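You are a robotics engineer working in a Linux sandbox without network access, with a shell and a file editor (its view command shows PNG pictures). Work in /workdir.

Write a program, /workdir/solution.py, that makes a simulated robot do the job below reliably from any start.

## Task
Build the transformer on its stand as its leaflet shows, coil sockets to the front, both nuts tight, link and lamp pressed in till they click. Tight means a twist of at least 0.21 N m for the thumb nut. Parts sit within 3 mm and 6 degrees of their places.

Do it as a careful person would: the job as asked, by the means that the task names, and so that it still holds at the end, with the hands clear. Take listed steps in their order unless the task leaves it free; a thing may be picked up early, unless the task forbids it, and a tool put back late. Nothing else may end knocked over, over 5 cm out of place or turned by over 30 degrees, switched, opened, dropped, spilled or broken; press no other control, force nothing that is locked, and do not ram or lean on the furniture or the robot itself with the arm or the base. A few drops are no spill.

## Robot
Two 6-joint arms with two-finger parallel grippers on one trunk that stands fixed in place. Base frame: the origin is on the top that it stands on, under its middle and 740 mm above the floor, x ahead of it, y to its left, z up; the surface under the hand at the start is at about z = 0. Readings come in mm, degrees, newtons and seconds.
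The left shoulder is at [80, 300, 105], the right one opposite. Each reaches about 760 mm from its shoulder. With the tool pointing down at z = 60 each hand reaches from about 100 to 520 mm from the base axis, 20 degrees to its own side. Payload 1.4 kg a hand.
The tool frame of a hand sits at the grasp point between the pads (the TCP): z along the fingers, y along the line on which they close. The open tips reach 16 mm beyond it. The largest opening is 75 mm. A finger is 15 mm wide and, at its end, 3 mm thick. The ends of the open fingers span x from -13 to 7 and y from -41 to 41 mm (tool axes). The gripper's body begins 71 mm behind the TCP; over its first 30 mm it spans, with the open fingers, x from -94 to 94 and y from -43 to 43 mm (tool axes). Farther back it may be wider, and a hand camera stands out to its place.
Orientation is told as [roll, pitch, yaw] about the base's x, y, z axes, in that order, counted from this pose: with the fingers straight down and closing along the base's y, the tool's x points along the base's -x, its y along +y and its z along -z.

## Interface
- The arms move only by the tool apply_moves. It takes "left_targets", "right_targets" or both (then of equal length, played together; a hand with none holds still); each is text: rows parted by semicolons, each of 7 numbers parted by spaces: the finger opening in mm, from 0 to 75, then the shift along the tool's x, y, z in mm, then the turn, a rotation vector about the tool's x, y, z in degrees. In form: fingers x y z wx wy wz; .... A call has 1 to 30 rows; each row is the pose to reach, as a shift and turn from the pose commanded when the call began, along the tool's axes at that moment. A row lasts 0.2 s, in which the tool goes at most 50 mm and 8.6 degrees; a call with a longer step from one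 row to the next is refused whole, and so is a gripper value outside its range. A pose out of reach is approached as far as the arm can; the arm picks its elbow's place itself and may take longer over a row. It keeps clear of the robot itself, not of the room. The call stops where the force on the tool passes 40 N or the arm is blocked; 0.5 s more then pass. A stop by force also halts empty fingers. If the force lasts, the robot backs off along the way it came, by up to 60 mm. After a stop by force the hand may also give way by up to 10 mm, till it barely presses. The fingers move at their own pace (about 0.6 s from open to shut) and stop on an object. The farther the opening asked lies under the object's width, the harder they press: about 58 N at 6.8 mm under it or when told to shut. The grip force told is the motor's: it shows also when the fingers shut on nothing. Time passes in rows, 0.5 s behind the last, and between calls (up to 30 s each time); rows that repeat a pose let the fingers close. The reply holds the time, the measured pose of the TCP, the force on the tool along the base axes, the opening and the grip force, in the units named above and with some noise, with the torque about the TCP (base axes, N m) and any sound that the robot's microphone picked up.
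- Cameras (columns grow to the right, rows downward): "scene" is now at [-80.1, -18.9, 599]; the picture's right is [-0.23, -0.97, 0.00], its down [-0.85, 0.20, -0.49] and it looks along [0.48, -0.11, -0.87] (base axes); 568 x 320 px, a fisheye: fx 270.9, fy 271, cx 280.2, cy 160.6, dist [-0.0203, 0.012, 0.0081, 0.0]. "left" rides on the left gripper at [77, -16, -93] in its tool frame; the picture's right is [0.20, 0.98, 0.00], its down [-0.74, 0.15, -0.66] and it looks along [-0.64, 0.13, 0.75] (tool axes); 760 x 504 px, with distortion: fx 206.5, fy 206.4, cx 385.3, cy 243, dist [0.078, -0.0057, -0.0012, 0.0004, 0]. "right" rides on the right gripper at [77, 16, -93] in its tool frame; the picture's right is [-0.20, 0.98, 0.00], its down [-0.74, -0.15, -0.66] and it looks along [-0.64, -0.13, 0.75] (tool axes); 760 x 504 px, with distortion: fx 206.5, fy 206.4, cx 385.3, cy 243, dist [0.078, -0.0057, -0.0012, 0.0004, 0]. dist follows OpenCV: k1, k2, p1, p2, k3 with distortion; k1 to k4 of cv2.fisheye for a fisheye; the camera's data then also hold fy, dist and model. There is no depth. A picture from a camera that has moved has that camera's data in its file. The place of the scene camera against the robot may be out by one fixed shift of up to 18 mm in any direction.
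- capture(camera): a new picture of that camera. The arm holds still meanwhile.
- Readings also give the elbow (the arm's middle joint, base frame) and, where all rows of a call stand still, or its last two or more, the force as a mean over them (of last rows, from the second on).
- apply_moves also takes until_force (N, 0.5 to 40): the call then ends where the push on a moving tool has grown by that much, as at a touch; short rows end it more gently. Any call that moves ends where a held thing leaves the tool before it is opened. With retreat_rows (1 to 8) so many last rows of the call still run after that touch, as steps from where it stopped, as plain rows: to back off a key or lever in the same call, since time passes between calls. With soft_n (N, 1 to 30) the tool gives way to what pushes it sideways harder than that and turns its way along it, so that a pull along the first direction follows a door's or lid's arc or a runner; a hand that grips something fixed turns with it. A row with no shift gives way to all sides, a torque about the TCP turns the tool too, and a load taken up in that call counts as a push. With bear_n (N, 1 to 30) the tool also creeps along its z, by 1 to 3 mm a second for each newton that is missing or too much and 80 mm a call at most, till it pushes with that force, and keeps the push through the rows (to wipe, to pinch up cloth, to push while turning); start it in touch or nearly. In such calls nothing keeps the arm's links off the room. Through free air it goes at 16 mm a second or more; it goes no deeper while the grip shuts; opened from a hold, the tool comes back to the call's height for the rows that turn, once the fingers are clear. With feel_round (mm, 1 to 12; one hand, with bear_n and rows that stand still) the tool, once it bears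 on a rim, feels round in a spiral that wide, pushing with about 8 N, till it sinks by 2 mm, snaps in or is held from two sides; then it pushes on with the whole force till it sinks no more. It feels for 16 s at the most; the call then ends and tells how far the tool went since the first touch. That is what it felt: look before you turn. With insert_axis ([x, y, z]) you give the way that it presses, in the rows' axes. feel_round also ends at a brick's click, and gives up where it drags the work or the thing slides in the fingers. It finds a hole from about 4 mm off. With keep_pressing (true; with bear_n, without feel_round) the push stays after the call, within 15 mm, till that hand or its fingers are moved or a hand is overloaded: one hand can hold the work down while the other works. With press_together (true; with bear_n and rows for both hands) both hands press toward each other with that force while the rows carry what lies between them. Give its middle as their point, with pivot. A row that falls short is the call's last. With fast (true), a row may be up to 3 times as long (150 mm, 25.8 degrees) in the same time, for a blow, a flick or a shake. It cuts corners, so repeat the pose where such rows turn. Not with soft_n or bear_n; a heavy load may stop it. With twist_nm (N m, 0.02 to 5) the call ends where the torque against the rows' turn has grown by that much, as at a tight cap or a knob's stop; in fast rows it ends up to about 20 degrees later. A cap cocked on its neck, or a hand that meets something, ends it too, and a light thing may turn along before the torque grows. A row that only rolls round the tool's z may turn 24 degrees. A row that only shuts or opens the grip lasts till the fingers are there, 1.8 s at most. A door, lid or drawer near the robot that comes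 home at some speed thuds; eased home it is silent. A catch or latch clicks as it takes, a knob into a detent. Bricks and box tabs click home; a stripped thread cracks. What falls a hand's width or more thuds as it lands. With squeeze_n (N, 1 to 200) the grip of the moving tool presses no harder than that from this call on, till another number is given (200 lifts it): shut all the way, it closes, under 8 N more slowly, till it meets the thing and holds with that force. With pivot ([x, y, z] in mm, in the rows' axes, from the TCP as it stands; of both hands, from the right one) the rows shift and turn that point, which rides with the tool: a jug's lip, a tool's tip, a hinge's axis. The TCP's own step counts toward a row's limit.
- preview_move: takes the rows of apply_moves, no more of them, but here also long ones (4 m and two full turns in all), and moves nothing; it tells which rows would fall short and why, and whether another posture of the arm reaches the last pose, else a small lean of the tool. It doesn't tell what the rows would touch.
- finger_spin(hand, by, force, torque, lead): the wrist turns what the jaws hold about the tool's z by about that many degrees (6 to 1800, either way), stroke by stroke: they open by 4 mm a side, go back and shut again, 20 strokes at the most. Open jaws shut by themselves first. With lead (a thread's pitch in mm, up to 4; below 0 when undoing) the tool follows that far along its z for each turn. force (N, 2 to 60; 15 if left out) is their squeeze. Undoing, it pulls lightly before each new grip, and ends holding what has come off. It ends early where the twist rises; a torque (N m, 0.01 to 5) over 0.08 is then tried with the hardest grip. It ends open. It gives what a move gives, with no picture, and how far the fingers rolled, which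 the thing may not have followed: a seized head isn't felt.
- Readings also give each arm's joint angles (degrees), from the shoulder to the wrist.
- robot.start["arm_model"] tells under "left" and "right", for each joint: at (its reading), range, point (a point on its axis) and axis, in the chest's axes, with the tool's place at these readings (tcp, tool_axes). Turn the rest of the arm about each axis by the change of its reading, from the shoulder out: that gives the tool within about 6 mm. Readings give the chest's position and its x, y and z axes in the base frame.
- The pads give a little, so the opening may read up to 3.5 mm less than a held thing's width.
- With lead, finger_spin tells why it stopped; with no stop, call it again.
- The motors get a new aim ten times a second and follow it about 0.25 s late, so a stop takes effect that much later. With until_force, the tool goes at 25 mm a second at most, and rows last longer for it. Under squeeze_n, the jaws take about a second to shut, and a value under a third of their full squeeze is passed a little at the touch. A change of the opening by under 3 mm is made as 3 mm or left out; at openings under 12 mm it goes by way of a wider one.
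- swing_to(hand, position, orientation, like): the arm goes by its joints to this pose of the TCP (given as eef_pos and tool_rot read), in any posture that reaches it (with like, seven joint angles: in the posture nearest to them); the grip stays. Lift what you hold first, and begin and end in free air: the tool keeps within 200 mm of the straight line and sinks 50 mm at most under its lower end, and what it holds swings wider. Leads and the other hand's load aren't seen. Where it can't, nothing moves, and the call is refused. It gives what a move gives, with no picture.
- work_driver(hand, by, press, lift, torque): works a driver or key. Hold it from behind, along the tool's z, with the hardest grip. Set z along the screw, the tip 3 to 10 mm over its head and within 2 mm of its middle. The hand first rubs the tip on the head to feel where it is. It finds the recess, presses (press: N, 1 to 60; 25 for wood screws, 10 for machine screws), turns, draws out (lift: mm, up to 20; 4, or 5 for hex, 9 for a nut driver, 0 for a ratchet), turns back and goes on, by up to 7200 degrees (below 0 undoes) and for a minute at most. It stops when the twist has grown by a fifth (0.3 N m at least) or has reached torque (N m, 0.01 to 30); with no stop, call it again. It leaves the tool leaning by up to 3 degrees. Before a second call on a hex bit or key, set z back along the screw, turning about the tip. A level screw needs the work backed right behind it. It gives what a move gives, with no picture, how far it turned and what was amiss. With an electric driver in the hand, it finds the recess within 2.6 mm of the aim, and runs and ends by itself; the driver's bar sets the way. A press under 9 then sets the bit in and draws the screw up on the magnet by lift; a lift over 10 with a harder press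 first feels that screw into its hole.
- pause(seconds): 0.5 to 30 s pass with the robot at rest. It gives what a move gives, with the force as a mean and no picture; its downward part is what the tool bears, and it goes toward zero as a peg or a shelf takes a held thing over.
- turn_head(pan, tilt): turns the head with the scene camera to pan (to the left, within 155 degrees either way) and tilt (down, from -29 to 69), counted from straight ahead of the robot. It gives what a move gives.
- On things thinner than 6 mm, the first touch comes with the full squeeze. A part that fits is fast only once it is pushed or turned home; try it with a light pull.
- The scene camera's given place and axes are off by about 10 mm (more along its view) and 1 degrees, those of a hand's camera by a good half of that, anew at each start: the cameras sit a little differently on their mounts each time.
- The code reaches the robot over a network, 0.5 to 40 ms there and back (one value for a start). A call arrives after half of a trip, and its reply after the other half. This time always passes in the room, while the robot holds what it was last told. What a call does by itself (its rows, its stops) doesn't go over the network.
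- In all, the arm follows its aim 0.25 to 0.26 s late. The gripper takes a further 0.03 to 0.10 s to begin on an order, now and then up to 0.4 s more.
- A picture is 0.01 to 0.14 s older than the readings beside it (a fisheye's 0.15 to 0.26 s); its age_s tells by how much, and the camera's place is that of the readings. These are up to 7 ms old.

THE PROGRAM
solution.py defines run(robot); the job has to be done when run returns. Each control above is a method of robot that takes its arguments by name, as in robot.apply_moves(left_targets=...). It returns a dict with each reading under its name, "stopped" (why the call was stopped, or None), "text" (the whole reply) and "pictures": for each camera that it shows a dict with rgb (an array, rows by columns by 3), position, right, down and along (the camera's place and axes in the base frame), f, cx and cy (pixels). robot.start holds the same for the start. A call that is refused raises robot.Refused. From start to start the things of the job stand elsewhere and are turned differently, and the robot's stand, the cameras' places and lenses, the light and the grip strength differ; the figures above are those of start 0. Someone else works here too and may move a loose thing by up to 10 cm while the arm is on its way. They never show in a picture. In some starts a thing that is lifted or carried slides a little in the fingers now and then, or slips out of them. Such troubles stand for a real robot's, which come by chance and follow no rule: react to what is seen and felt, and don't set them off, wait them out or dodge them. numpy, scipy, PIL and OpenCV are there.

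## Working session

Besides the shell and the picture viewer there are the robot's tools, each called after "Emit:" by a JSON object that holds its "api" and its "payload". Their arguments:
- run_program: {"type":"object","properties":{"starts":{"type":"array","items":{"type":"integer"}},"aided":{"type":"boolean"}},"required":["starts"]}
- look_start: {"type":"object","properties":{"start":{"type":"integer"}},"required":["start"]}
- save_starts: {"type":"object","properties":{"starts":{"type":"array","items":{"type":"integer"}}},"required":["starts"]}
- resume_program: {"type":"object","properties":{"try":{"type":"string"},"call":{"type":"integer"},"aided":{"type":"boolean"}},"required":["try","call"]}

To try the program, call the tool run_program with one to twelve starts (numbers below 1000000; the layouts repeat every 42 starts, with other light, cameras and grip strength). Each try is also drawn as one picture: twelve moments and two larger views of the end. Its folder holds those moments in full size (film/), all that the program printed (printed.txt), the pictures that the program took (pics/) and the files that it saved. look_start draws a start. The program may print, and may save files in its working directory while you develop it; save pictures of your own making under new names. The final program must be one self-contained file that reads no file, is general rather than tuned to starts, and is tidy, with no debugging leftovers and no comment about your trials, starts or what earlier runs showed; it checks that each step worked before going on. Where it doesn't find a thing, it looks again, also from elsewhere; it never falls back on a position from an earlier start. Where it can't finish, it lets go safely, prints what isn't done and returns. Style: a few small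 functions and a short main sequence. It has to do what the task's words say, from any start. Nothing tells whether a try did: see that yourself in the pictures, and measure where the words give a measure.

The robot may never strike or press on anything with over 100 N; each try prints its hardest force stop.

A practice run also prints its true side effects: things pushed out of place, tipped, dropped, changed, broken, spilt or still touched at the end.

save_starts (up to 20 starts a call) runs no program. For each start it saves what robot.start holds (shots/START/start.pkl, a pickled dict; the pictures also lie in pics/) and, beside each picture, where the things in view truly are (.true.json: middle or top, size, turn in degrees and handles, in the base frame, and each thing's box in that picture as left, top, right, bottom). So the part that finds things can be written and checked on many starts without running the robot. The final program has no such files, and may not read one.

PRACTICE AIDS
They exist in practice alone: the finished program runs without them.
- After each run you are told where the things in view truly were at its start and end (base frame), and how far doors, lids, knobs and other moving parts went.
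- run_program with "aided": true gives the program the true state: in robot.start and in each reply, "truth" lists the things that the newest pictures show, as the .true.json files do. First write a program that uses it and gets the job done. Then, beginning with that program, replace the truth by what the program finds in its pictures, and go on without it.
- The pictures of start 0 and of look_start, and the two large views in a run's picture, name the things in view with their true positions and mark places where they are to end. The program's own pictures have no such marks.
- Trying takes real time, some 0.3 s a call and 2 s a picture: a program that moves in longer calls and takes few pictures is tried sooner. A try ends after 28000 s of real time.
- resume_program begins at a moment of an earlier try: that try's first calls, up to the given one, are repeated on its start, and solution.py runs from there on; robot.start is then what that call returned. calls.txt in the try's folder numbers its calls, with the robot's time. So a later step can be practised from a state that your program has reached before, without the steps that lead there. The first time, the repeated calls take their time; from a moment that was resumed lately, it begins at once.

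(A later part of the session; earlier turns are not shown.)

Emit:
{"api": "run_program", "payload": {"starts": [253,255,259,260,262,263,267,269,272,275,278,287]}}

```text
start 253: the program ran to its end; ended at 1062 s after 711 calls; force stops 0; side effects: none; picture: runs/039_start253/film.png
truly, at the start (base frame, mm): iron core middle [422.0, -47.0, 35.0], turned 163.0 degrees; red coil middle [202.0, -414.0, 23.0], turned 124.0 degrees; blue coil middle [257.0, -107.0, 23.0], turned -132.0 degrees; iron yoke middle [418.0, -553.0, 10.0], turned 5.0 degrees; clamp bar middle [469.0, -228.0, 6.0], turned -94.0 degrees; thumb nut middle [341.0, -116.0, 8.0], turned 93.0 degrees; thumb nut middle [202.0, -498.0, 8.0], turned 52.0 degrees; yellow bridging link middle [309.0, -431.0, 24.0], turned -86.0 degrees; white lamp block middle [213.0, -301.0, 8.0], turned 60.0 degrees; five keycap middle [235.0, -641.0, 7.0], turned -114.0 degrees; three keycap middle [234.0, -694.0, 7.0], turned -67.0 degrees; minus keycap middle [288.0, -638.0, 7.0], turned -70.0 degrees; equals keycap middle [288.0, -696.0, 7.0], turned -62.0 degrees; seven keycap middle [337.0, -638.0, 7.0], turned -69.0 degrees; red patch lead middle [368.0, 145.0, 3.0]; six keycap middle [338.0, -696.0, 7.0], turned -94.0 degrees
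truly, at the end (base frame, mm): iron core middle [335.0, -270.0, 51.0], turned 90.0 degrees; red coil middle [325.0, -235.0, 59.0], turned -90.0 degrees; blue coil middle [324.0, -306.0, 59.0], turned -90.0 degrees; iron yoke middle [336.0, -271.0, 96.0], turned 90.0 degrees; clamp bar middle [335.0, -270.0, 112.0], turned -90.0 degrees; thumb nut middle [335.0, -194.0, 125.0], turned 85.0 degrees; thumb nut middle [335.0, -346.0, 125.0], turned 87.0 degrees; yellow bridging link middle [300.0, -235.0, 63.0], turned -90.0 degrees; white lamp block middle [300.0, -306.0, 71.0], turned 90.0 degrees; five keycap middle [235.0, -641.0, 7.0], turned -114.0 degrees; small beech holder middle [311.0, -462.0, 10.0], turned -86.0 degrees; minus keycap middle [288.0, -638.0, 7.0], turned -70.0 degrees; three keycap middle [234.0, -694.0, 7.0], turned -67.0 degrees; seven keycap middle [337.0, -638.0, 7.0], turned -69.0 degrees; equals keycap middle [288.0, -696.0, 7.0], turned -62.0 degrees; six keycap middle [338.0, -696.0, 7.0], turned -94.0 degrees
The transformer is built.

start 255: the program ran to its end; ended at 1554 s after 883 calls; force stops 0; side effects: none; picture: runs/039_start255/film.png
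truly, at the start (base frame, mm): iron core middle [375.0, 36.0, 35.0], turned 0.0 degrees; red coil middle [224.0, -233.0, 23.0], turned -77.0 degrees; blue coil middle [187.0, 96.0, 23.0], turned 138.0 degrees; iron yoke middle [386.0, -363.0, 10.0], turned -175.0 degrees; clamp bar middle [469.0, -207.0, 6.0], turned 116.0 degrees; thumb nut middle [482.0, 62.0, 8.0], turned 64.0 degrees; thumb nut middle [224.0, -306.0, 8.0], turned 132.0 degrees; yellow bridging link middle [334.0, -197.0, 6.0], turned -15.0 degrees; white lamp block middle [179.0, -158.0, 8.0], turned 176.0 degrees; small beech holder middle [372.0, -259.0, 10.0], turned -89.0 degrees; green patch lead middle [368.0, 267.0, 3.0]; red patch lead middle [368.0, 345.0, 3.0]; green banana plug middle [261.0, 287.0, 6.0], turned -90.0 degrees; red banana plug middle [261.0, 325.0, 6.0], turned -90.0 degrees; green banana plug middle [261.0, 247.0, 6.0], turned -90.0 degrees; red banana plug middle [261.0, 365.0, 6.0], turned -90.0 degrees
truly, at the end (base frame, mm): iron core middle [335.0, -70.0, 51.0], turned -90.0 degrees; red coil middle [325.0, -35.0, 59.0], turned -90.0 degrees; blue coil middle [325.0, -105.0, 59.0], turned -90.0 degrees; iron yoke middle [335.0, -70.0, 96.0], turned -91.0 degrees; clamp bar middle [335.0, -69.0, 112.0], turned -90.0 degrees; thumb nut middle [335.0, -146.0, 125.0], turned -36.0 degrees; thumb nut middle [335.0, 6.0, 125.0], turned -121.0 degrees; yellow bridging link middle [300.0, -35.0, 63.0], turned 90.0 degrees; white lamp block middle [300.0, -106.0, 70.0], turned 88.0 degrees; three keycap middle [234.0, -494.0, 7.0], turned -67.0 degrees; five keycap middle [235.0, -441.0, 7.0], turned -114.0 degrees; equals keycap middle [288.0, -496.0, 7.0],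 turned -62.0 degrees; minus keycap middle [288.0, -438.0, 7.0], turned -70.0 degrees; six keycap middle [338.0, -496.0, 7.0], turned -94.0 degrees; kit calculator case middle [340.0, -630.0, 18.0], turned -90.0 degrees; seven keycap middle [337.0, -438.0, 7.0], turned -69.0 degrees
Mishap: the red coil is not where it was.
Mishap: the lamp is not seen to sit in its place.
The transformer is built.

start 259: the program ran to its end; ended at 1160 s after 776 calls; force stops 0; side effects: none; picture: runs/039_start259/film.png
truly, at the start (base frame, mm): iron core middle [342.0, 5.0, 35.0], turned 9.0 degrees; red coil middle [232.0, -425.0, 23.0], turned -76.0 degrees; blue coil middle [236.0, -90.0, 23.0], turned -137.0 degrees; iron yoke middle [463.0, -460.0, 10.0], turned 120.0 degrees; clamp bar middle [476.0, -302.0, 6.0], turned 75.0 degrees; thumb nut middle [380.0, -131.0, 8.0], turned 124.0 degrees; thumb nut middle [176.0, -506.0, 8.0], turned 129.0 degrees; yellow bridging link middle [317.0, -416.0, 6.0], turned 143.0 degrees; white lamp block middle [238.0, -348.0, 10.0], turned -179.0 degrees; red patch lead middle [368.0, 145.0, 3.0]; small beech holder middle [380.0, -455.0, 10.0], turned -90.0 degrees; red banana plug middle [261.0, 165.0, 6.0], turned -90.0 degrees; half adder chart middle [629.0, 310.0, 133.0], turned -90.0 degrees; transformer leaflet middle [628.0, -230.0, 133.0], turned -90.0 degrees; red banana plug middle [261.0, 125.0, 6.0], turned -90.0 degrees; green patch lead middle [368.0, 67.0, 3.0]
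truly, at the end (base frame, mm): iron core middle [335.0, -270.0, 51.0], turned -90.0 degrees; red coil middle [325.0, -235.0, 59.0], turned -90.0 degrees; blue coil middle [325.0, -305.0, 59.0], turned -90.0 degrees; iron yoke middle [335.0, -269.0, 96.0], turned -90.0 degrees; clamp bar middle [336.0, -269.0, 112.0], turned 90.0 degrees; thumb nut middle [335.0, -194.0, 125.0], turned 122.0 degrees; thumb nut middle [335.0, -346.0, 125.0], turned 161.0 degrees; yellow bridging link middle [300.0, -235.0, 63.0], turned 91.0 degrees; white lamp block middle [300.0, -305.0, 70.0], turned 89.0 degrees; five keycap middle [235.0, -641.0, 7.0], turned -114.0 degrees; minus keycap middle [288.0, -638.0, 7.0], turned -70.0 degrees; three keycap middle [234.0, -694.0, 7.0], turned -67.0 degrees; seven keycap middle [337.0, -638.0, 7.0], turned -69.0 degrees; equals keycap middle [288.0, -696.0, 7.0], turned -62.0 degrees; small beech holder middle [380.0, -455.0, 10.0], turned -90.0 degrees; six keycap middle [338.0, -696.0, 7.0], turned -94.0 degrees
The transformer is built.

start 260: the program ran to its end; ended at 1388 s after 808 calls; force stops 0; side effects: none; picture: runs/039_start260/film.png
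truly, at the start (base frame, mm): iron core middle [435.0, 109.0, 35.0], turned -68.0 degrees; red coil middle [253.0, -240.0, 23.0], turned -111.0 degrees; blue coil middle [160.0, 17.0, 23.0], turned -89.0 degrees; iron yoke middle [443.0, -294.0, 10.0], turned 77.0 degrees; clamp bar middle [472.0, -77.0, 6.0], turned -84.0 degrees; thumb nut middle [350.0, 144.0, 8.0], turned 86.0 degrees; thumb nut middle [314.0, -324.0, 8.0], turned 169.0 degrees; yellow bridging link middle [330.0, -238.0, 6.0], turned -155.0 degrees; white lamp block middle [86.0, -89.0, 8.0], turned -58.0 degrees; small beech holder middle [380.0, -255.0, 10.0], turned -90.0 degrees; green patch lead middle [368.0, 267.0, 3.0]; red patch lead middle [368.0, 345.0, 3.0]; green banana plug middle [261.0, 287.0, 6.0], turned -90.0 degrees; red banana plug middle [261.0, 325.0, 6.0], turned -90.0 degrees; green banana plug middle [261.0, 247.0, 6.0], turned -90.0 degrees; red banana plug middle [261.0, 365.0, 6.0], turned -90.0 degrees
truly, at the end (base frame, mm): iron core middle [335.0, -70.0, 51.0], turned -90.0 degrees; red coil middle [324.0, -35.0, 59.0], turned -90.0 degrees; blue coil middle [324.0, -105.0, 59.0], turned -90.0 degrees; iron yoke middle [336.0, -70.0, 96.0], turned 90.0 degrees; clamp bar middle [336.0, -70.0, 112.0], turned -90.0 degrees; thumb nut middle [335.0, 6.0, 125.0], turned 93.0 degrees; thumb nut middle [335.0, -146.0, 125.0], turned 55.0 degrees; yellow bridging link middle [300.0, -34.0, 63.0], turned 92.0 degrees; white lamp block middle [299.0, -105.0, 70.0], turned 88.0 degrees; three keycap middle [234.0, -494.0, 7.0], turned -67.0 degrees; five keycap middle [235.0, -441.0, 7.0], turned -114.0 degrees; equals keycap middle [288.0, -496.0, 7.0], turned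 -62.0 degrees; minus keycap middle [288.0, -438.0, 7.0], turned -70.0 degrees; six keycap middle [338.0, -496.0, 7.0], turned -94.0 degrees; red banana plug middle [261.0, 365.0, 6.0], turned -90.0 degrees; kit calculator case middle [340.0, -630.0, 18.0], turned -90.0 degrees
Mishap: the right arm was stopped: stopped in row 6 (right hand): the held thing left the tool; the commanded pose is now the measured one.
The transformer is built.

start 262: the program ran to its end; ended at 1807 s after 438 calls; force stops 0; side effects: none; picture: runs/039_start262/film.png
truly, at the start (base frame, mm): iron core middle [390.0, -20.0, 35.0], turned 153.0 degrees; red coil middle [294.0, -424.0, 23.0], turned -83.0 degrees; blue coil middle [136.0, -166.0, 23.0], turned -3.0 degrees; iron yoke middle [151.0, -456.0, 10.0], turned 152.0 degrees; clamp bar middle [467.0, -411.0, 6.0], turned 68.0 degrees; thumb nut middle [418.0, -104.0, 8.0], turned -159.0 degrees; thumb nut middle [290.0, -506.0, 8.0], turned 121.0 degrees; yellow bridging link middle [380.0, -425.0, 24.0], turned -97.0 degrees; white lamp block middle [341.0, -106.0, 8.0], turned 56.0 degrees; five keycap middle [235.0, -641.0, 7.0], turned -114.0 degrees; three keycap middle [234.0, -694.0, 7.0], turned -67.0 degrees; minus keycap middle [288.0, -638.0, 7.0], turned -70.0 degrees; equals keycap middle [288.0, -696.0, 7.0], turned -62.0 degrees; seven keycap middle [337.0, -638.0, 7.0], turned -69.0 degrees; red patch lead middle [368.0, 145.0, 3.0]; six keycap middle [338.0, -696.0, 7.0], turned -94.0 degrees
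truly, at the end (base frame, mm): iron core middle [335.0, -270.0, 51.0], turned 90.0 degrees; red coil middle [324.0, -235.0, 59.0], turned -90.0 degrees; blue coil middle [180.0, -217.0, 26.0], turned -113.0 degrees; clamp bar middle [467.0, -411.0, 6.0], turned 68.0 degrees; thumb nut middle [418.0, -104.0, 8.0], turned -159.0 degrees; thumb nut middle [290.0, -506.0, 8.0], turned 121.0 degrees; yellow bridging link middle [380.0, -425.0, 24.0], turned -97.0 degrees; white lamp block middle [341.0, -106.0, 8.0], turned 56.0 degrees; five keycap middle [235.0, -641.0, 7.0], turned -114.0 degrees; minus keycap middle [288.0, -638.0, 7.0], turned -70.0 degrees; three keycap middle [234.0, -694.0, 7.0], turned -67.0 degrees; seven keycap middle [337.0, -638.0, 7.0], turned -69.0 degrees; small beech holder middle [376.0, -456.0, 10.0], turned -97.0 degrees; equals keycap middle [288.0, -696.0, 7.0], turned -62.0 degrees; six keycap middle [338.0, -696.0, 7.0], turned -94.0 degrees; zero keycap middle [391.0, -641.0, 7.0], turned -120.0 degrees
Mishap: the right arm was stopped: stopped in row 13 (right hand): the held thing left the tool; the commanded pose is now the measured one.
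Mishap: no grip on the red coil suits its place.
Mishap: the right arm was stopped: stopped in row 11 (right hand): the held thing left the tool; the commanded pose is now the measured one.
Mishap: the blue coil had no room for a grip.
Mishap: the blue coil had no room for a grip.
Mishap: the blue coil is nowhere in sight.
Mishap: the blue coil is nowhere in sight.
Mishap: the blue coil is nowhere in sight.
Mishap: the blue coil is nowhere in sight.
Mishap: the blue coil is nowhere in sight.
Mishap: the blue coil is nowhere in sight.
Mishap: the right arm has no clear way.
Giving up: the right arm has no clear way. Not done: blue coil, yoke, clamp bar, left nut, right nut, link, lamp, tightening.

start 263: the program ran to its end; ended at 1161 s after 739 calls; force stops 0; side effects: none; picture: runs/039_start263/film.png
truly, at the start (base frame, mm): iron core middle [350.0, 127.0, 35.0], turned 65.0 degrees; red coil middle [165.0, -262.0, 23.0], turned -44.0 degrees; blue coil middle [140.0, 5.0, 23.0], turned -102.0 degrees; iron yoke middle [412.0, -294.0, 10.0], turned -136.0 degrees; clamp bar middle [63.0, -110.0, 6.0], turned -12.0 degrees; thumb nut middle [430.0, -83.0, 8.0], turned -17.0 degrees; thumb nut middle [220.0, -346.0, 8.0], turned 10.0 degrees; yellow bridging link middle [308.0, -302.0, 24.0], turned -85.0 degrees; white lamp block middle [371.0, -9.0, 8.0], turned -166.0 degrees; red patch lead middle [318.0, 295.0, 3.0]; small beech holder middle [311.0, -333.0, 10.0], turned -85.0 degrees; green patch lead middle [318.0, 217.0, 3.0]; red banana plug middle [211.0, 315.0, 6.0], turned -90.0 degrees; red banana plug middle [211.0, 275.0, 6.0], turned -90.0 degrees; green banana plug middle [211.0, 237.0, 6.0], turned -90.0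 degrees; zero keycap middle [341.0, -491.0, 7.0], turned -120.0 degrees
truly, at the end (base frame, mm): iron core middle [285.0, -120.0, 51.0], turned 90.0 degrees; red coil middle [274.0, -85.0, 59.0], turned -90.0 degrees; blue coil middle [274.0, -155.0, 59.0], turned -90.0 degrees; iron yoke middle [286.0, -119.0, 96.0], turned -90.0 degrees; clamp bar middle [285.0, -120.0, 112.0], turned -90.0 degrees; thumb nut middle [285.0, -44.0, 125.0], turned -56.0 degrees; thumb nut middle [285.0, -196.0, 125.0], turned 57.0 degrees; yellow bridging link middle [249.0, -84.0, 63.0], turned -90.0 degrees; white lamp block middle [249.0, -155.0, 70.0], turned 88.0 degrees; three keycap middle [184.0, -544.0, 7.0], turned -67.0 degrees; five keycap middle [185.0, -491.0, 7.0], turned -114.0 degrees; equals keycap middle [238.0, -546.0, 7.0], turned -62.0 degrees; minus keycap middle [238.0, -488.0, 7.0], turned -70.0 degrees; six keycap middle [288.0, -546.0, 7.0], turned -94.0 degrees; seven keycap middle [287.0, -488.0, 7.0], turned -69.0 degrees; two keycap middle [340.0, -547.0, 7.0], turned -66.0 degrees
Mishap: something is in the left hand's way.
The transformer is built.

start 267: the program ran to its end; ended at 1353 s after 831 calls; force stops 0; side effects: none; picture: runs/039_start267/film.png
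truly, at the start (base frame, mm): iron core middle [468.0, 166.0, 35.0], turned 14.0 degrees; red coil middle [188.0, -233.0, 23.0], turned -56.0 degrees; blue coil middle [209.0, 92.0, 23.0], turned -97.0 degrees; iron yoke middle [440.0, 73.0, 10.0], turned 157.0 degrees; clamp bar middle [461.0, -91.0, 6.0], turned -90.0 degrees; thumb nut middle [280.0, 166.0, 8.0], turned 111.0 degrees; thumb nut middle [271.0, -246.0, 8.0], turned 42.0 degrees; yellow bridging link middle [433.0, -247.0, 24.0], turned -102.0 degrees; white lamp block middle [413.0, -76.0, 8.0], turned 4.0 degrees; small beech holder middle [426.0, -277.0, 10.0], turned -102.0 degrees; green patch lead middle [368.0, 267.0, 3.0]; red patch lead middle [368.0, 345.0, 3.0]; green banana plug middle [261.0, 287.0, 6.0], turned -90.0 degrees; red banana plug middle [261.0, 325.0, 6.0], turned -90.0 degrees; green banana plug middle [261.0, 247.0, 6.0], turned -90.0 degrees; zero keycap middle [391.0, -441.0, 7.0], turned -120.0 degrees
truly, at the end (base frame, mm): iron core middle [335.0, -70.0, 51.0], turned 90.0 degrees; red coil middle [324.0, -35.0, 59.0], turned -90.0 degrees; blue coil middle [324.0, -105.0, 59.0], turned -90.0 degrees; iron yoke middle [336.0, -70.0, 96.0], turned 90.0 degrees; clamp bar middle [335.0, -71.0, 112.0], turned -90.0 degrees; thumb nut middle [335.0, 6.0, 125.0], turned 139.0 degrees; thumb nut middle [335.0, -146.0, 125.0], turned 63.0 degrees; yellow bridging link middle [299.0, -34.0, 63.0], turned -89.0 degrees; white lamp block middle [299.0, -105.0, 70.0], turned 89.0 degrees; three keycap middle [234.0, -494.0, 7.0], turned -67.0 degrees; five keycap middle [235.0, -441.0, 7.0], turned -114.0 degrees; equals keycap middle [288.0, -496.0, 7.0], turned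 -62.0 degrees; minus keycap middle [288.0, -438.0, 7.0], turned -70.0 degrees; six keycap middle [338.0, -496.0, 7.0], turned -94.0 degrees; kit calculator case middle [340.0, -630.0, 18.0], turned -90.0 degrees; seven keycap middle [337.0, -438.0, 7.0], turned -69.0 degrees
Mishap: the red coil is not where it was.
The transformer is built.

start 269: the program ran to its end; ended at 1345 s after 847 calls; force stops 0; side effects: none; picture: runs/039_start269/film.png
truly, at the start (base frame, mm): iron core middle [344.0, 198.0, 35.0], turned 132.0 degrees; red coil middle [311.0, -229.0, 23.0], turned 9.0 degrees; blue coil middle [207.0, 107.0, 23.0], turned -90.0 degrees; iron yoke middle [473.0, -234.0, 10.0], turned 145.0 degrees; clamp bar middle [473.0, -80.0, 6.0], turned -80.0 degrees; thumb nut middle [324.0, 74.0, 8.0], turned -7.0 degrees; thumb nut middle [172.0, -234.0, 8.0], turned 37.0 degrees; yellow bridging link middle [381.0, -220.0, 24.0], turned -92.0 degrees; white lamp block middle [144.0, -1.0, 8.0], turned 68.0 degrees; green patch lead middle [368.0, 267.0, 3.0]; small beech holder middle [380.0, -251.0, 10.0], turned -92.0 degrees; red patch lead middle [368.0, 345.0, 3.0]; green banana plug middle [261.0, 287.0, 6.0], turned -90.0 degrees; red banana plug middle [261.0, 325.0, 6.0], turned -90.0 degrees; green banana plug middle [261.0, 247.0, 6.0], turned -90.0 degrees; red banana plug middle [261.0, 365.0, 6.0], turned -90.0 degrees
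truly, at the end (base frame, mm): iron core middle [335.0, -70.0, 51.0], turned 90.0 degrees; red coil middle [324.0, -35.0, 59.0], turned -90.0 degrees; blue coil middle [324.0, -105.0, 59.0], turned -90.0 degrees; iron yoke middle [335.0, -69.0, 96.0], turned -90.0 degrees; clamp bar middle [336.0, -70.0, 112.0], turned -90.0 degrees; thumb nut middle [335.0, 6.0, 125.0], turned -2.0 degrees; thumb nut middle [335.0, -146.0, 125.0], turned 162.0 degrees; yellow bridging link middle [300.0, -35.0, 63.0], turned -90.0 degrees; white lamp block middle [300.0, -106.0, 70.0], turned 89.0 degrees; three keycap middle [234.0, -494.0, 7.0], turned -67.0 degrees; five keycap middle [235.0, -441.0, 7.0], turned -114.0 degrees; equals keycap middle [288.0, -496.0, 7.0], turned -62.0 degrees; minus keycap middle [288.0, -438.0, 7.0], turned -70.0 degrees; six keycap middle [338.0, -496.0, 7.0], turned -94.0 degrees; seven keycap middle [337.0, -438.0, 7.0], turned -69.0 degrees; kit calculator case middle [340.0, -630.0, 18.0], turned -90.0 degrees
The transformer is built.

start 272: the program ran to its end; ended at 1341 s after 765 calls; force stops 0; side effects: none; picture: runs/039_start272/film.png
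truly, at the start (base frame, mm): iron core middle [392.0, 171.0, 35.0], turned -86.0 degrees; red coil middle [202.0, -190.0, 23.0], turned -70.0 degrees; blue coil middle [303.0, 140.0, 23.0], turned -117.0 degrees; iron yoke middle [189.0, -94.0, 10.0], turned -100.0 degrees; clamp bar middle [461.0, 23.0, 6.0], turned -103.0 degrees; thumb nut middle [286.0, 69.0, 8.0], turned 95.0 degrees; thumb nut middle [126.0, -203.0, 8.0], turned 98.0 degrees; yellow bridging link middle [314.0, -250.0, 6.0], turned -157.0 degrees; white lamp block middle [389.0, -365.0, 8.0], turned 165.0 degrees; green patch lead middle [368.0, 267.0, 3.0]; small beech holder middle [380.0, -255.0, 10.0], turned -90.0 degrees; red patch lead middle [368.0, 345.0, 3.0]; green banana plug middle [261.0, 287.0, 6.0], turned -90.0 degrees; red banana plug middle [261.0, 325.0, 6.0], turned -90.0 degrees; green banana plug middle [261.0, 247.0, 6.0], turned -90.0 degrees; red banana plug middle [261.0, 365.0, 6.0], turned -90.0 degrees
truly, at the end (base frame, mm): iron core middle [335.0, -70.0, 51.0], turned -90.0 degrees; red coil middle [325.0, -35.0, 59.0], turned -90.0 degrees; blue coil middle [324.0, -105.0, 59.0], turned -90.0 degrees; iron yoke middle [335.0, -70.0, 96.0], turned -90.0 degrees; clamp bar middle [335.0, -70.0, 112.0], turned -90.0 degrees; thumb nut middle [335.0, 6.0, 125.0], turned 108.0 degrees; thumb nut middle [335.0, -146.0, 125.0], turned -61.0 degrees; yellow bridging link middle [300.0, -35.0, 63.0], turned 90.0 degrees; white lamp block middle [299.0, -105.0, 70.0], turned 90.0 degrees; three keycap middle [234.0, -494.0, 7.0], turned -67.0 degrees; five keycap middle [235.0, -441.0, 7.0], turned -114.0 degrees; equals keycap middle [288.0, -496.0, 7.0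], turned -62.0 degrees; minus keycap middle [288.0, -438.0, 7.0], turned -70.0 degrees; six keycap middle [338.0, -496.0, 7.0], turned -94.0 degrees; kit calculator case middle [340.0, -630.0, 18.0], turned -90.0 degrees; seven keycap middle [337.0, -438.0, 7.0], turned -69.0 degrees
Mishap: the link is not where it was.
The transformer is built.

start 275: the program ran to its end; ended at 1400 s after 897 calls; force stops 0; side effects: none; picture: runs/039_start275/film.png
truly, at the start (base frame, mm): iron core middle [247.0, 174.0, 35.0], turned -171.0 degrees; red coil middle [285.0, -214.0, 23.0], turned -91.0 degrees; blue coil middle [240.0, 75.0, 23.0], turned -173.0 degrees; iron yoke middle [484.0, -285.0, 10.0], turned -72.0 degrees; clamp bar middle [456.0, 109.0, 6.0], turned -58.0 degrees; thumb nut middle [476.0, -39.0, 8.0], turned 78.0 degrees; thumb nut middle [192.0, -193.0, 8.0], turned 45.0 degrees; yellow bridging link middle [413.0, -243.0, 24.0], turned -103.0 degrees; white lamp block middle [167.0, 37.0, 8.0], turned 86.0 degrees; green patch lead middle [368.0, 267.0, 3.0]; small beech holder middle [406.0, -273.0, 10.0], turned -103.0 degrees; red patch lead middle [368.0, 345.0, 3.0]; green banana plug middle [261.0, 287.0, 6.0], turned -90.0 degrees; red banana plug middle [261.0, 325.0, 6.0], turned -90.0 degrees; green banana plug middle [261.0, 247.0, 6.0], turned -90.0 degrees; red banana plug middle [261.0, 365.0, 6.0], turned -90.0 degrees
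truly, at the end (base frame, mm): iron core middle [335.0, -70.0, 51.0], turned -90.0 degrees; red coil middle [324.0, -35.0, 59.0], turned -90.0 degrees; blue coil middle [324.0, -105.0, 59.0], turned -90.0 degrees; iron yoke middle [336.0, -70.0, 96.0], turned 90.0 degrees; clamp bar middle [336.0, -71.0, 112.0], turned -90.0 degrees; thumb nut middle [335.0, 6.0, 125.0], turned 71.0 degrees; thumb nut middle [335.0, -146.0, 125.0], turned 63.0 degrees; yellow bridging link middle [300.0, -34.0, 63.0], turned -89.0 degrees; white lamp block middle [299.0, -105.0, 70.0], turned 89.0 degrees; three keycap middle [234.0, -494.0, 7.0], turned -67.0 degrees; five keycap middle [235.0, -441.0, 7.0], turned -114.0 degrees; equals keycap middle [288.0, -496.0, 7.0], turned -62.0 degrees; red banana plug middle [261.0, 365.0, 6.0], turned -90.0 degrees; minus keycap middle [288.0, -438.0, 7.0], turned -70.0 degrees; six keycap middle [338.0, -496.0, 7.0], turned -94.0 degrees; kit calculator case middle [340.0, -630.0, 18.0], turned -90.0 degrees
Mishap: the fingers missed the red coil.
Mishap: the red coil is not where it was.
The transformer is built.

start 278: the program ran to its end; ended at 3931 s after 1146 calls; force stops 0; side effects: none; picture: runs/039_start278/film.png
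truly, at the start (base frame, mm): iron core middle [179.0, -141.0, 35.0], turned 70.0 degrees; red coil middle [241.0, -330.0, 23.0], turned -88.0 degrees; blue coil middle [237.0, 36.0, 23.0], turned 7.0 degrees; iron yoke middle [459.0, -433.0, 10.0], turned 52.0 degrees; clamp bar middle [455.0, -125.0, 6.0], turned -75.0 degrees; thumb nut middle [409.0, 71.0, 8.0], turned 165.0 degrees; thumb nut middle [259.0, -390.0, 8.0], turned -163.0 degrees; yellow bridging link middle [317.0, -306.0, 6.0], turned -68.0 degrees; white lamp block middle [314.0, -407.0, 8.0], turned -142.0 degrees; small beech holder middle [380.0, -355.0, 10.0], turned -90.0 degrees; red patch lead middle [368.0, 245.0, 3.0]; green patch lead middle [368.0, 167.0, 3.0]; red banana plug middle [261.0, 265.0, 6.0], turned -90.0 degrees; red banana plug middle [261.0, 225.0, 6.0], turned -90.0 degrees; green banana plug middle [261.0, 187.0, 6.0], turned -90.0 degrees; green banana plug middle [261.0, 147.0, 6.0], turned -90.0 degrees
truly, at the end (base frame, mm): iron core middle [335.0, -170.0, 51.0], turned 90.0 degrees; red coil middle [324.0, -135.0, 59.0], turned -90.0 degrees; blue coil middle [335.0, -194.0, 59.0], turned -180.0 degrees; iron yoke middle [335.0, -170.0, 96.0], turned 90.0 degrees; clamp bar middle [336.0, -169.0, 112.0], turned -90.0 degrees; thumb nut middle [335.0, -246.0, 125.0], turned 82.0 degrees; thumb nut middle [335.0, -94.0, 125.0], turned -98.0 degrees; yellow bridging link middle [299.0, -135.0, 63.0], turned 91.0 degrees; white lamp block middle [302.0, -206.0, 41.0], turned 89.0 degrees; five keycap middle [235.0, -541.0, 7.0], turned -114.0 degrees; three keycap middle [234.0, -594.0, 7.0], turned -67.0 degrees; minus keycap middle [288.0, -538.0,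 7.0], turned -70.0 degrees; equals keycap middle [288.0, -596.0, 7.0], turned -62.0 degrees; seven keycap middle [337.0, -538.0, 7.0], turned -69.0 degrees; six keycap middle [338.0, -596.0, 7.0], turned -94.0 degrees; zero keycap middle [391.0, -541.0, 7.0], turned -120.0 degrees
Mishap: the blue coil is not where it was.
Mishap: the lamp is not seen to sit in its place.
Mishap: the lamp is not seen to sit in its place.
Mishap: the lamp is nowhere in sight.
Mishap: the lamp is nowhere in sight.
Mishap: the lamp does not click.
Mishap: the lamp is nowhere in sight.
Mishap: the lamp is nowhere in sight.
Mishap: the lamp is nowhere in sight.
Mishap: the lamp is nowhere in sight.
Mishap: the right arm has no clear way.
Giving up: the right arm has no clear way. Not done: lamp.

start 287: the program ran to its end; ended at 1266 s after 821 calls; force stops 0; side effects: none; picture: runs/039_start287/film.png
truly, at the start (base frame, mm): iron core middle [163.0, 12.0, 35.0], turned -31.0 degrees; red coil middle [219.0, -241.0, 23.0], turned -98.0 degrees; blue coil middle [221.0, 127.0, 23.0], turned -89.0 degrees; iron yoke middle [457.0, -343.0, 10.0], turned 121.0 degrees; clamp bar middle [462.0, -52.0, 6.0], turned -95.0 degrees; thumb nut middle [412.0, 126.0, 8.0], turned 9.0 degrees; thumb nut middle [301.0, -288.0, 8.0], turned -90.0 degrees; yellow bridging link middle [382.0, -234.0, 24.0], turned -104.0 degrees; white lamp block middle [342.0, -181.0, 8.0], turned -90.0 degrees; small beech holder middle [375.0, -264.0, 10.0], turned -104.0 degrees; green patch lead middle [368.0, 267.0, 3.0]; red patch lead middle [368.0, 345.0, 3.0]; green banana plug middle [261.0, 287.0, 6.0], turned -90.0 degrees; red banana plug middle [261.0, 325.0, 6.0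], turned -90.0 degrees; green banana plug middle [261.0, 247.0, 6.0], turned -90.0 degrees; red banana plug middle [261.0, 365.0, 6.0], turned -90.0 degrees
truly, at the end (base frame, mm): iron core middle [335.0, -70.0, 51.0], turned -90.0 degrees; red coil middle [325.0, -35.0, 59.0], turned -90.0 degrees; blue coil middle [325.0, -105.0, 59.0], turned -90.0 degrees; iron yoke middle [336.0, -69.0, 96.0], turned -90.0 degrees; clamp bar middle [335.0, -70.0, 112.0], turned -90.0 degrees; thumb nut middle [335.0, -146.0, 125.0], turned -37.0 degrees; thumb nut middle [335.0, 6.0, 125.0], turned -46.0 degrees; yellow bridging link middle [300.0, -35.0, 63.0], turned -89.0 degrees; white lamp block middle [300.0, -105.0, 70.0], turned 89.0 degrees; three keycap middle [234.0, -494.0, 7.0], turned -67.0 degrees; five keycap middle [235.0, -441.0, 7.0], turned -114.0 degrees; equals keycap middle [288.0, -496.0, 7.0], turned -62.0 degrees; minus keycap middle [288.0, -438.0, 7.0], turned -70.0 degrees; six keycap middle [338.0, -496.0, 7.0], turned -94.0 degrees; seven keycap middle [337.0, -438.0, 7.0], turned -69.0 degrees; kit calculator case middle [340.0, -630.0, 18.0], turned -90.0 degrees
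Mishap: something is in the right hand's way.
Mishap: the right arm was stopped: stopped in row 5 (right hand): the held thing left the tool; the commanded pose is now the measured one.
Mishap: the yoke is not where it was.
The transformer is built.
```

```bash
cd /workdir && nproc && ls runs/039_start278 runs/039_start262 && ls runs/039_start278/pics | wc -l && sed -n 1,12p runs/039_start278/calls.txt | cut -c1-250 && cat src/z_dev.py | head -150 && cat dev/mk.sh && cat dev/x1.py && cat dev/lib.py | head -120
```

```text
2
runs/039_start262:
calls.txt
film
film.png
pics
printed.txt
solution.py

runs/039_start278:
calls.txt
film
film.png
pics
printed.txt
solution.py
412
1 11.8 s apply_moves
2 14.7 s apply_moves
3 14.7 s capture
4 21.8 s apply_moves
5 25.9 s apply_moves
6 25.9 s capture
7 30.6 s apply_moves
8 30.6 s capture
9 37.5 s apply_moves
10 37.5 s capture
11 44.3 s apply_moves
12 44.3 s capture


# ---- development only
import pickle, time, io, os, traceback
np.set_printoptions(precision=2, suppress=True, linewidth=170)
class Stream(list):
    file = None
    def append(self, l):
        self.file = self.file or open("log.pkl", "wb"); pickle.dump(l, self.file)
        list.append(self, l[:1] if l[0] in ("look", "move", "said") else l)
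LOG, TEXT, LOUD = Stream(), [], {"!"}
def note(kind, *a):
    if kind == "move":
        arm, want, cmd, options = a
        LOG.append((kind, arm.side, want, cmd, arm.q, arm.sag, arm.way, arm.tool(), options, {k: v for k, v in arm.reply.items() if k not in ("pictures", "truth")}, arm.load))
    elif kind == "text":
        extra = [l for l in a[0].split("\n") if not l.startswith(("left_", "right_", "clock", "chest", "head ", "head_", "left joints", "right joints"))]
        if extra and CELL: note("said", extra)
    elif kind == "look":
        arm, view = a
        LOG.append((kind, arm.side, view.picture, view.pose, view.table, arm.q, arm.width, arm.model.mount(), view.located, view.fit.share, view.fit.support,
                    (arm.held.name, arm.grip) if arm.held else None, [(t.name, t.pose) for t in CELL[0].things if t.pose is not None] if CELL else []))
        TEXT.append(f"look {sum(l[0] == 'look' for l in LOG) - 1} {arm.side} {view.fit.share:.2f} {view.fit.support:.0f} fix {(arm.tool() - arm.model.tool(arm.q))[:3, 3]}")
    else:
        LOG.append((kind,) + a)
        TEXT.append(" ".join(str(x) for x in (kind,) + a))
        if kind in LOUD: print(TEXT[-1])
CELL = []
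class Counted:
    def __init__(self, robot): self._r, self.n, self.start, self.Refused, self.truth = robot, 0, robot.start, robot.Refused, {}
    def __getattr__(self, name):
        f = getattr(self._r, name)
        def call(**k):
            self.n += 1
            r = f(**k); self.last = r
            return r
        return call
def checkpoint(cell, label):
    shapes = {id(v): k for k, v in globals().items() if isinstance(v, Shape)}
    class P(pickle.Pickler):
        def persistent_id(self, o):
            if isinstance(o, type) and globals().get(o.__name__) is o and o.__module__ == Cell.__module__: return ("class", o.__name__)
            if o is cell.robot: return ("robot",)
            if isinstance(o, Plan): return ("plan", {**o._asdict(), "arm": None})
            if isinstance(o, Thing): return ("thing", o.name)
            if isinstance(o, Shape) and id(o) in shapes: return ("class", shapes[id(o)])
            if isinstance(o, View): return ("view", o.picture, o.pose, o.riders, o.table)
    state = {t.name: {k: v for k, v in t.__dict__.items() if k in ("pose", "seated", "last_seen", "arm", "grip", "angle", "bias")} for t in cell.things}
    d = dict(cell.__dict__)
    for k in ("ground", "litter", "bare"): d[k] = cv2.imencode(".png", np.uint16(d[k] * 10))[1]
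    if label == "mishap": label += str(cell.robot.n)
    with open(f"ck_{label}.pkl", "wb") as f: P(f).dump((cell.robot.n, state, d, cell.robot.start if "pictures" in cell.robot.start else None))
    TEXT.append(f"ck {label} {cell.robot.n}")
def restore(robot, path):
    stand = Thing("stand", STAND); things = {t.name: t for t in [stand, Thing("holder", HOLDER)] + parts_list(stand)}
    class U(pickle.Unpickler):
        def persistent_load(self, p):
            if p[0] == "class": return globals()[p[1]]
            if p[0] == "plan": return Plan(**p[1])
            if p[0] == "robot": return robot
            if p[0] == "thing": return things[p[1]]
            v = View(p[1], p[2], p[3]); v.table = p[4]; return v
    robot.n, state, d, robot.start = U(open(path, "rb")).load()
    for k, v in state.items(): things[k].__dict__.update(v)
    for t in things.values():
        if not t.seated and hasattr(t, "arm"): t.arm = None
    cell = Cell.__new__(Cell); cell.__dict__.update(d)
    cell.__dict__.setdefault("snaps", [])
    for a in cell.arms.values(): 
        a.snaps = cell.snaps; a.__dict__.setdefault("last_opening", 40)
        a.__dict__.setdefault("troubles", []); a.__dict__.setdefault("grip_doubt", spread(1, 1, 1, 1, 1, 1))
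        if np.ndim(a.load) == 0: a.load = np.array([0, 0, a.load])
    for k in ("ground", "litter", "bare"): setattr(cell, k, (cv2.imdecode(d[k], -1) / 10).astype(np.float32 if k == "ground" else np.uint8))
    g = cell.ground[:400]; g[g > 50] = 50
    return cell
def truth_pose(x):
    n = x['name']; c = x.get('centre'); y = x.get('yaw', 0)
    kind = [k for k in ('core', 'coil', 'yoke', 'bar', 'nut', 'link', 'lamp', 'holder') if k in n.split()]
    if not kind: return None
    kind = kind[0]; T = pose(c) @ turn(2, y - 90)
    if kind == 'coil': return n.split()[0], pose((c[0], c[1], c[2] - 23)) @ turn(2, y + 90) @ shift(10.5, 0, 0)
    if x['tilt'] > 45: T = T @ turn(1, 90)
    T = T @ shift(0, 0, -x['size'][2] / 2)
    if kind == 'nut': T[2, 3] -= .5
    return kind, T
def session(robot, body):
    resumed = robot.start["clock"] > 1; robot = Counted(robot)
    import cProfile, resource; profile = cProfile.Profile(); profile.enable()
    try:
        if resumed: CELL.append(restore(robot, open("/workdir/dev/resume.txt").read().strip()))
        body(robot, CELL[0] if resumed else None)
    except Exception:
        print(traceback.format_exc()[-260:])
    finally:
        print(" ".join(f"{l[1].split()[0]}{l[2][:3].round(1)}".replace("  ", " ") for l in LOG if l[0] == "seated"), [l[2] for l in LOG if l[0] == "inserted"], *[f"{l[3]}/{l[4]}" for l in LOG if l[0] == "tight"])
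        LOG.file.close(); profile.disable(); profile.dump_stats("prof"); print(f"cpu {time.process_time():.0f} rss {resource.getrusage(0).ru_maxrss >> 10}"); open("notes.txt", "w").write("\n".join(TEXT))
#!/bin/bash
cat /workdir/src/[a-z]_*.py "$@" > /workdir/solution.py && python -m py_compile /workdir/solution.py
real_run, real_init, real_checkpoint = run, Cell.__init__, checkpoint
def _init(self, robot): real_init(self, robot); CELL.append(self)
Cell.__init__ = _init
def checkpoint(cell, label):
    cell.done = getattr(cell, "done", []) + [label]
    if label == "survey": report(cell)
    real_checkpoint(cell, label)
    if os.path.exists("/workdir/dev/stop.txt") and label == open("/workdir/dev/stop.txt").read().strip(): raise KeyError(label)
def report(cell):
    tr = [truth_pose(x) for x in cell.robot.start.get("truth", []) + cell.robot.seen]; S = cell.stand.pose
    if not tr: return
    ys = np.array([-70, -120, -170, -270]); W = S @ inv(shift(335.5 if S[0, 3] > 305 else 285.5, ys[abs(ys - S[1, 3]).argmin()]))
    out = []
    for t in cell.things[1:]:
        d = [norm((apply(W @ p[1], t.shape.middle[None]) - apply(t.pose, t.shape.middle[None]))) for p in tr if p and p[0] in t.name.split() and t.pose is not None]
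        f = [l for l in LOG if l[0] == "find" and l[1] == t.name]
        if len(f) > 2 or not d or min(d) > 4: out.append(f"{t.name.split()[0]} {f[-1][2]}x{len(f)}" + (" BAD" if not d or min(d) > 4 else ""))
    print(", ".join(out))
def body(robot, cell):
    if not cell:
        robot.seen = []; cap = robot._r.capture
        def capture(**k):
            robot.n += 1; r = cap(**k); robot.seen += r.get("truth", []); return r
        robot.capture = capture
        return real_run(robot)
    if "mishap" in open("/workdir/dev/resume.txt").read(): recover(cell)
    if not cell.parts[0].seated:
        for thing in cell.parts[4:5] + cell.parts[7:]: persist(bring_within_reach, cell, thing)
    done = [d.split()[0] for d in cell.done]
    for thing in cell.parts:
        if thing.name == "link" and "tight" not in done and not hasattr(cell, "tight"):
            clamp(cell, cell.parts[6:4:-1]); checkpoint(cell, "tight")
        if thing.name.split()[0] in done: continue
        persist(assemble, cell, thing); checkpoint(cell, thing.name.split()[0])
    persist(withdraw, cell)
    print("DONE")
def run(robot): session(robot, body)
import glob,pickle,json,sys,time
for _f in sorted(glob.glob('/workdir/src/[a-y]_*.py')): exec(compile(open(_f).read(),_f,'exec'))
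np.set_printoptions(precision=2,suppress=True,linewidth=170)
def load(s): return pickle.load(open(f'/workdir/shots/{s}/start.pkl','rb'))
def truth_pose(x):
    n=x['name']; c=x['centre']; y=x.get('yaw',0)
    kind=[k for k in('core','coil','yoke','bar','nut','link','lamp','holder') if k in n.split()]
    if not kind: return None
    kind=kind[0]; T=pose(c)@turn(2,y-90)
    if kind=='coil': return n.split()[0],pose((c[0],c[1],c[2]-23))@turn(2,y+90)@shift(10.5,0,0)
    if x['tilt']>45: T=T@turn(1,90)
    T=T@shift(0,0,-x['size'][2]/2)
    if kind=='nut': T[2,3]-=.5
    return kind,T
def truth(s):
    out={}
    for f in sorted(glob.glob(f'/workdir/shots/{s}/pics/*.true.json')):
        for x in json.load(open(f))['things']:
            p=truth_pose(x)
            if p: out[(p[0],tuple(x['centre']))]=p
    return list(out.values())
SH=dict(core=CORE,yoke=YOKE,bar=BAR,nut=NUT,link=LINK,lamp=LAMP,holder=HOLDER,red=coil_shape('red'),blue=coil_shape('blue'),stand=STAND)
def draw(view,items,scale=1,gam=.7,flip=False):
    im=cv2.resize((255*(view.picture['rgb']/255.)**gam).astype(np.uint8),None,fx=scale,fy=scale,interpolation=cv2.INTER_CUBIC)
    for m,T in items:
        for u in view.edges(m,T,[b for b in items if b[1] is not T])[1]:
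            x,y=((u+.5)*scale-.5).round().astype(int); im[y,x]=(0,255,0)
    return im[::-1,::-1].copy() if flip else im
def sheet(ims,cols,name='s'):
    ims=list(ims); h=max(i.shape[0] for i in ims); w=max(i.shape[1] for i in ims)
    ims=[np.pad(i,((0,h-i.shape[0]),(0,w-i.shape[1]),(0,0))) for i in ims]
    while len(ims)%cols: ims.append(ims[0]*0)
    cv2.imwrite(f'/workdir/pics/{name}.png',np.vstack([np.hstack(ims[i:i+cols]) for i in range(0,len(ims),cols)])[...,::-1])
STANDS=pickle.load(open('/workdir/dev/stands.pkl','rb'))
def true_stand(s):
    p=STANDS[s%42][:2,3]; return shift(round((p[0]-335.5)/50)*50+335.5,round((p[1]+70)/50)*50-70,0)
def log_of(run):
    f=open(f'/workdir/runs/{run}/log.pkl','rb'); L=[]
    while True:
        try: l=pickle.load(f)
        except Exception: return L
        if isinstance(l,list): return l
        L.append(l)
def view_of(l):
    hand=inv(l[7]); r=[(FINGER_SHAPE, hand @ np.diag([1, s, 1, 1]) @ shift(y=l[6] / 2)) for s in pm(1)] + [(PALM_SHAPE, hand)]
    v=View(l[2],l[3],r); v.table=l[4]; v.side=l[1]; return v
def survey_of(run):
    L=log_of(run); end=[l for l in L if l[0]=='end'][0]; V=[view_of(l) for l in L if l[0]=='look' and l[8]]
    for v,p in zip(V,end[3]): v.pose=p
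    s=int(run.split('start')[1]); W=end[1]@inv(true_stand(s))
    return V,end[1],[(k,W@T) for k,T in truth(s%42)],end
def cell_of(run,label):
    g=globals(); src=open('/workdir/src/z_dev.py').read(); 
    if 'restore' not in g:
        exec(src[src.index('def restore'):src.index('def truth_pose')],g)
    class R: pass
    return restore(R,f'/workdir/runs/{run}/ck_{label}.pkl')
def note(*a): pass
```

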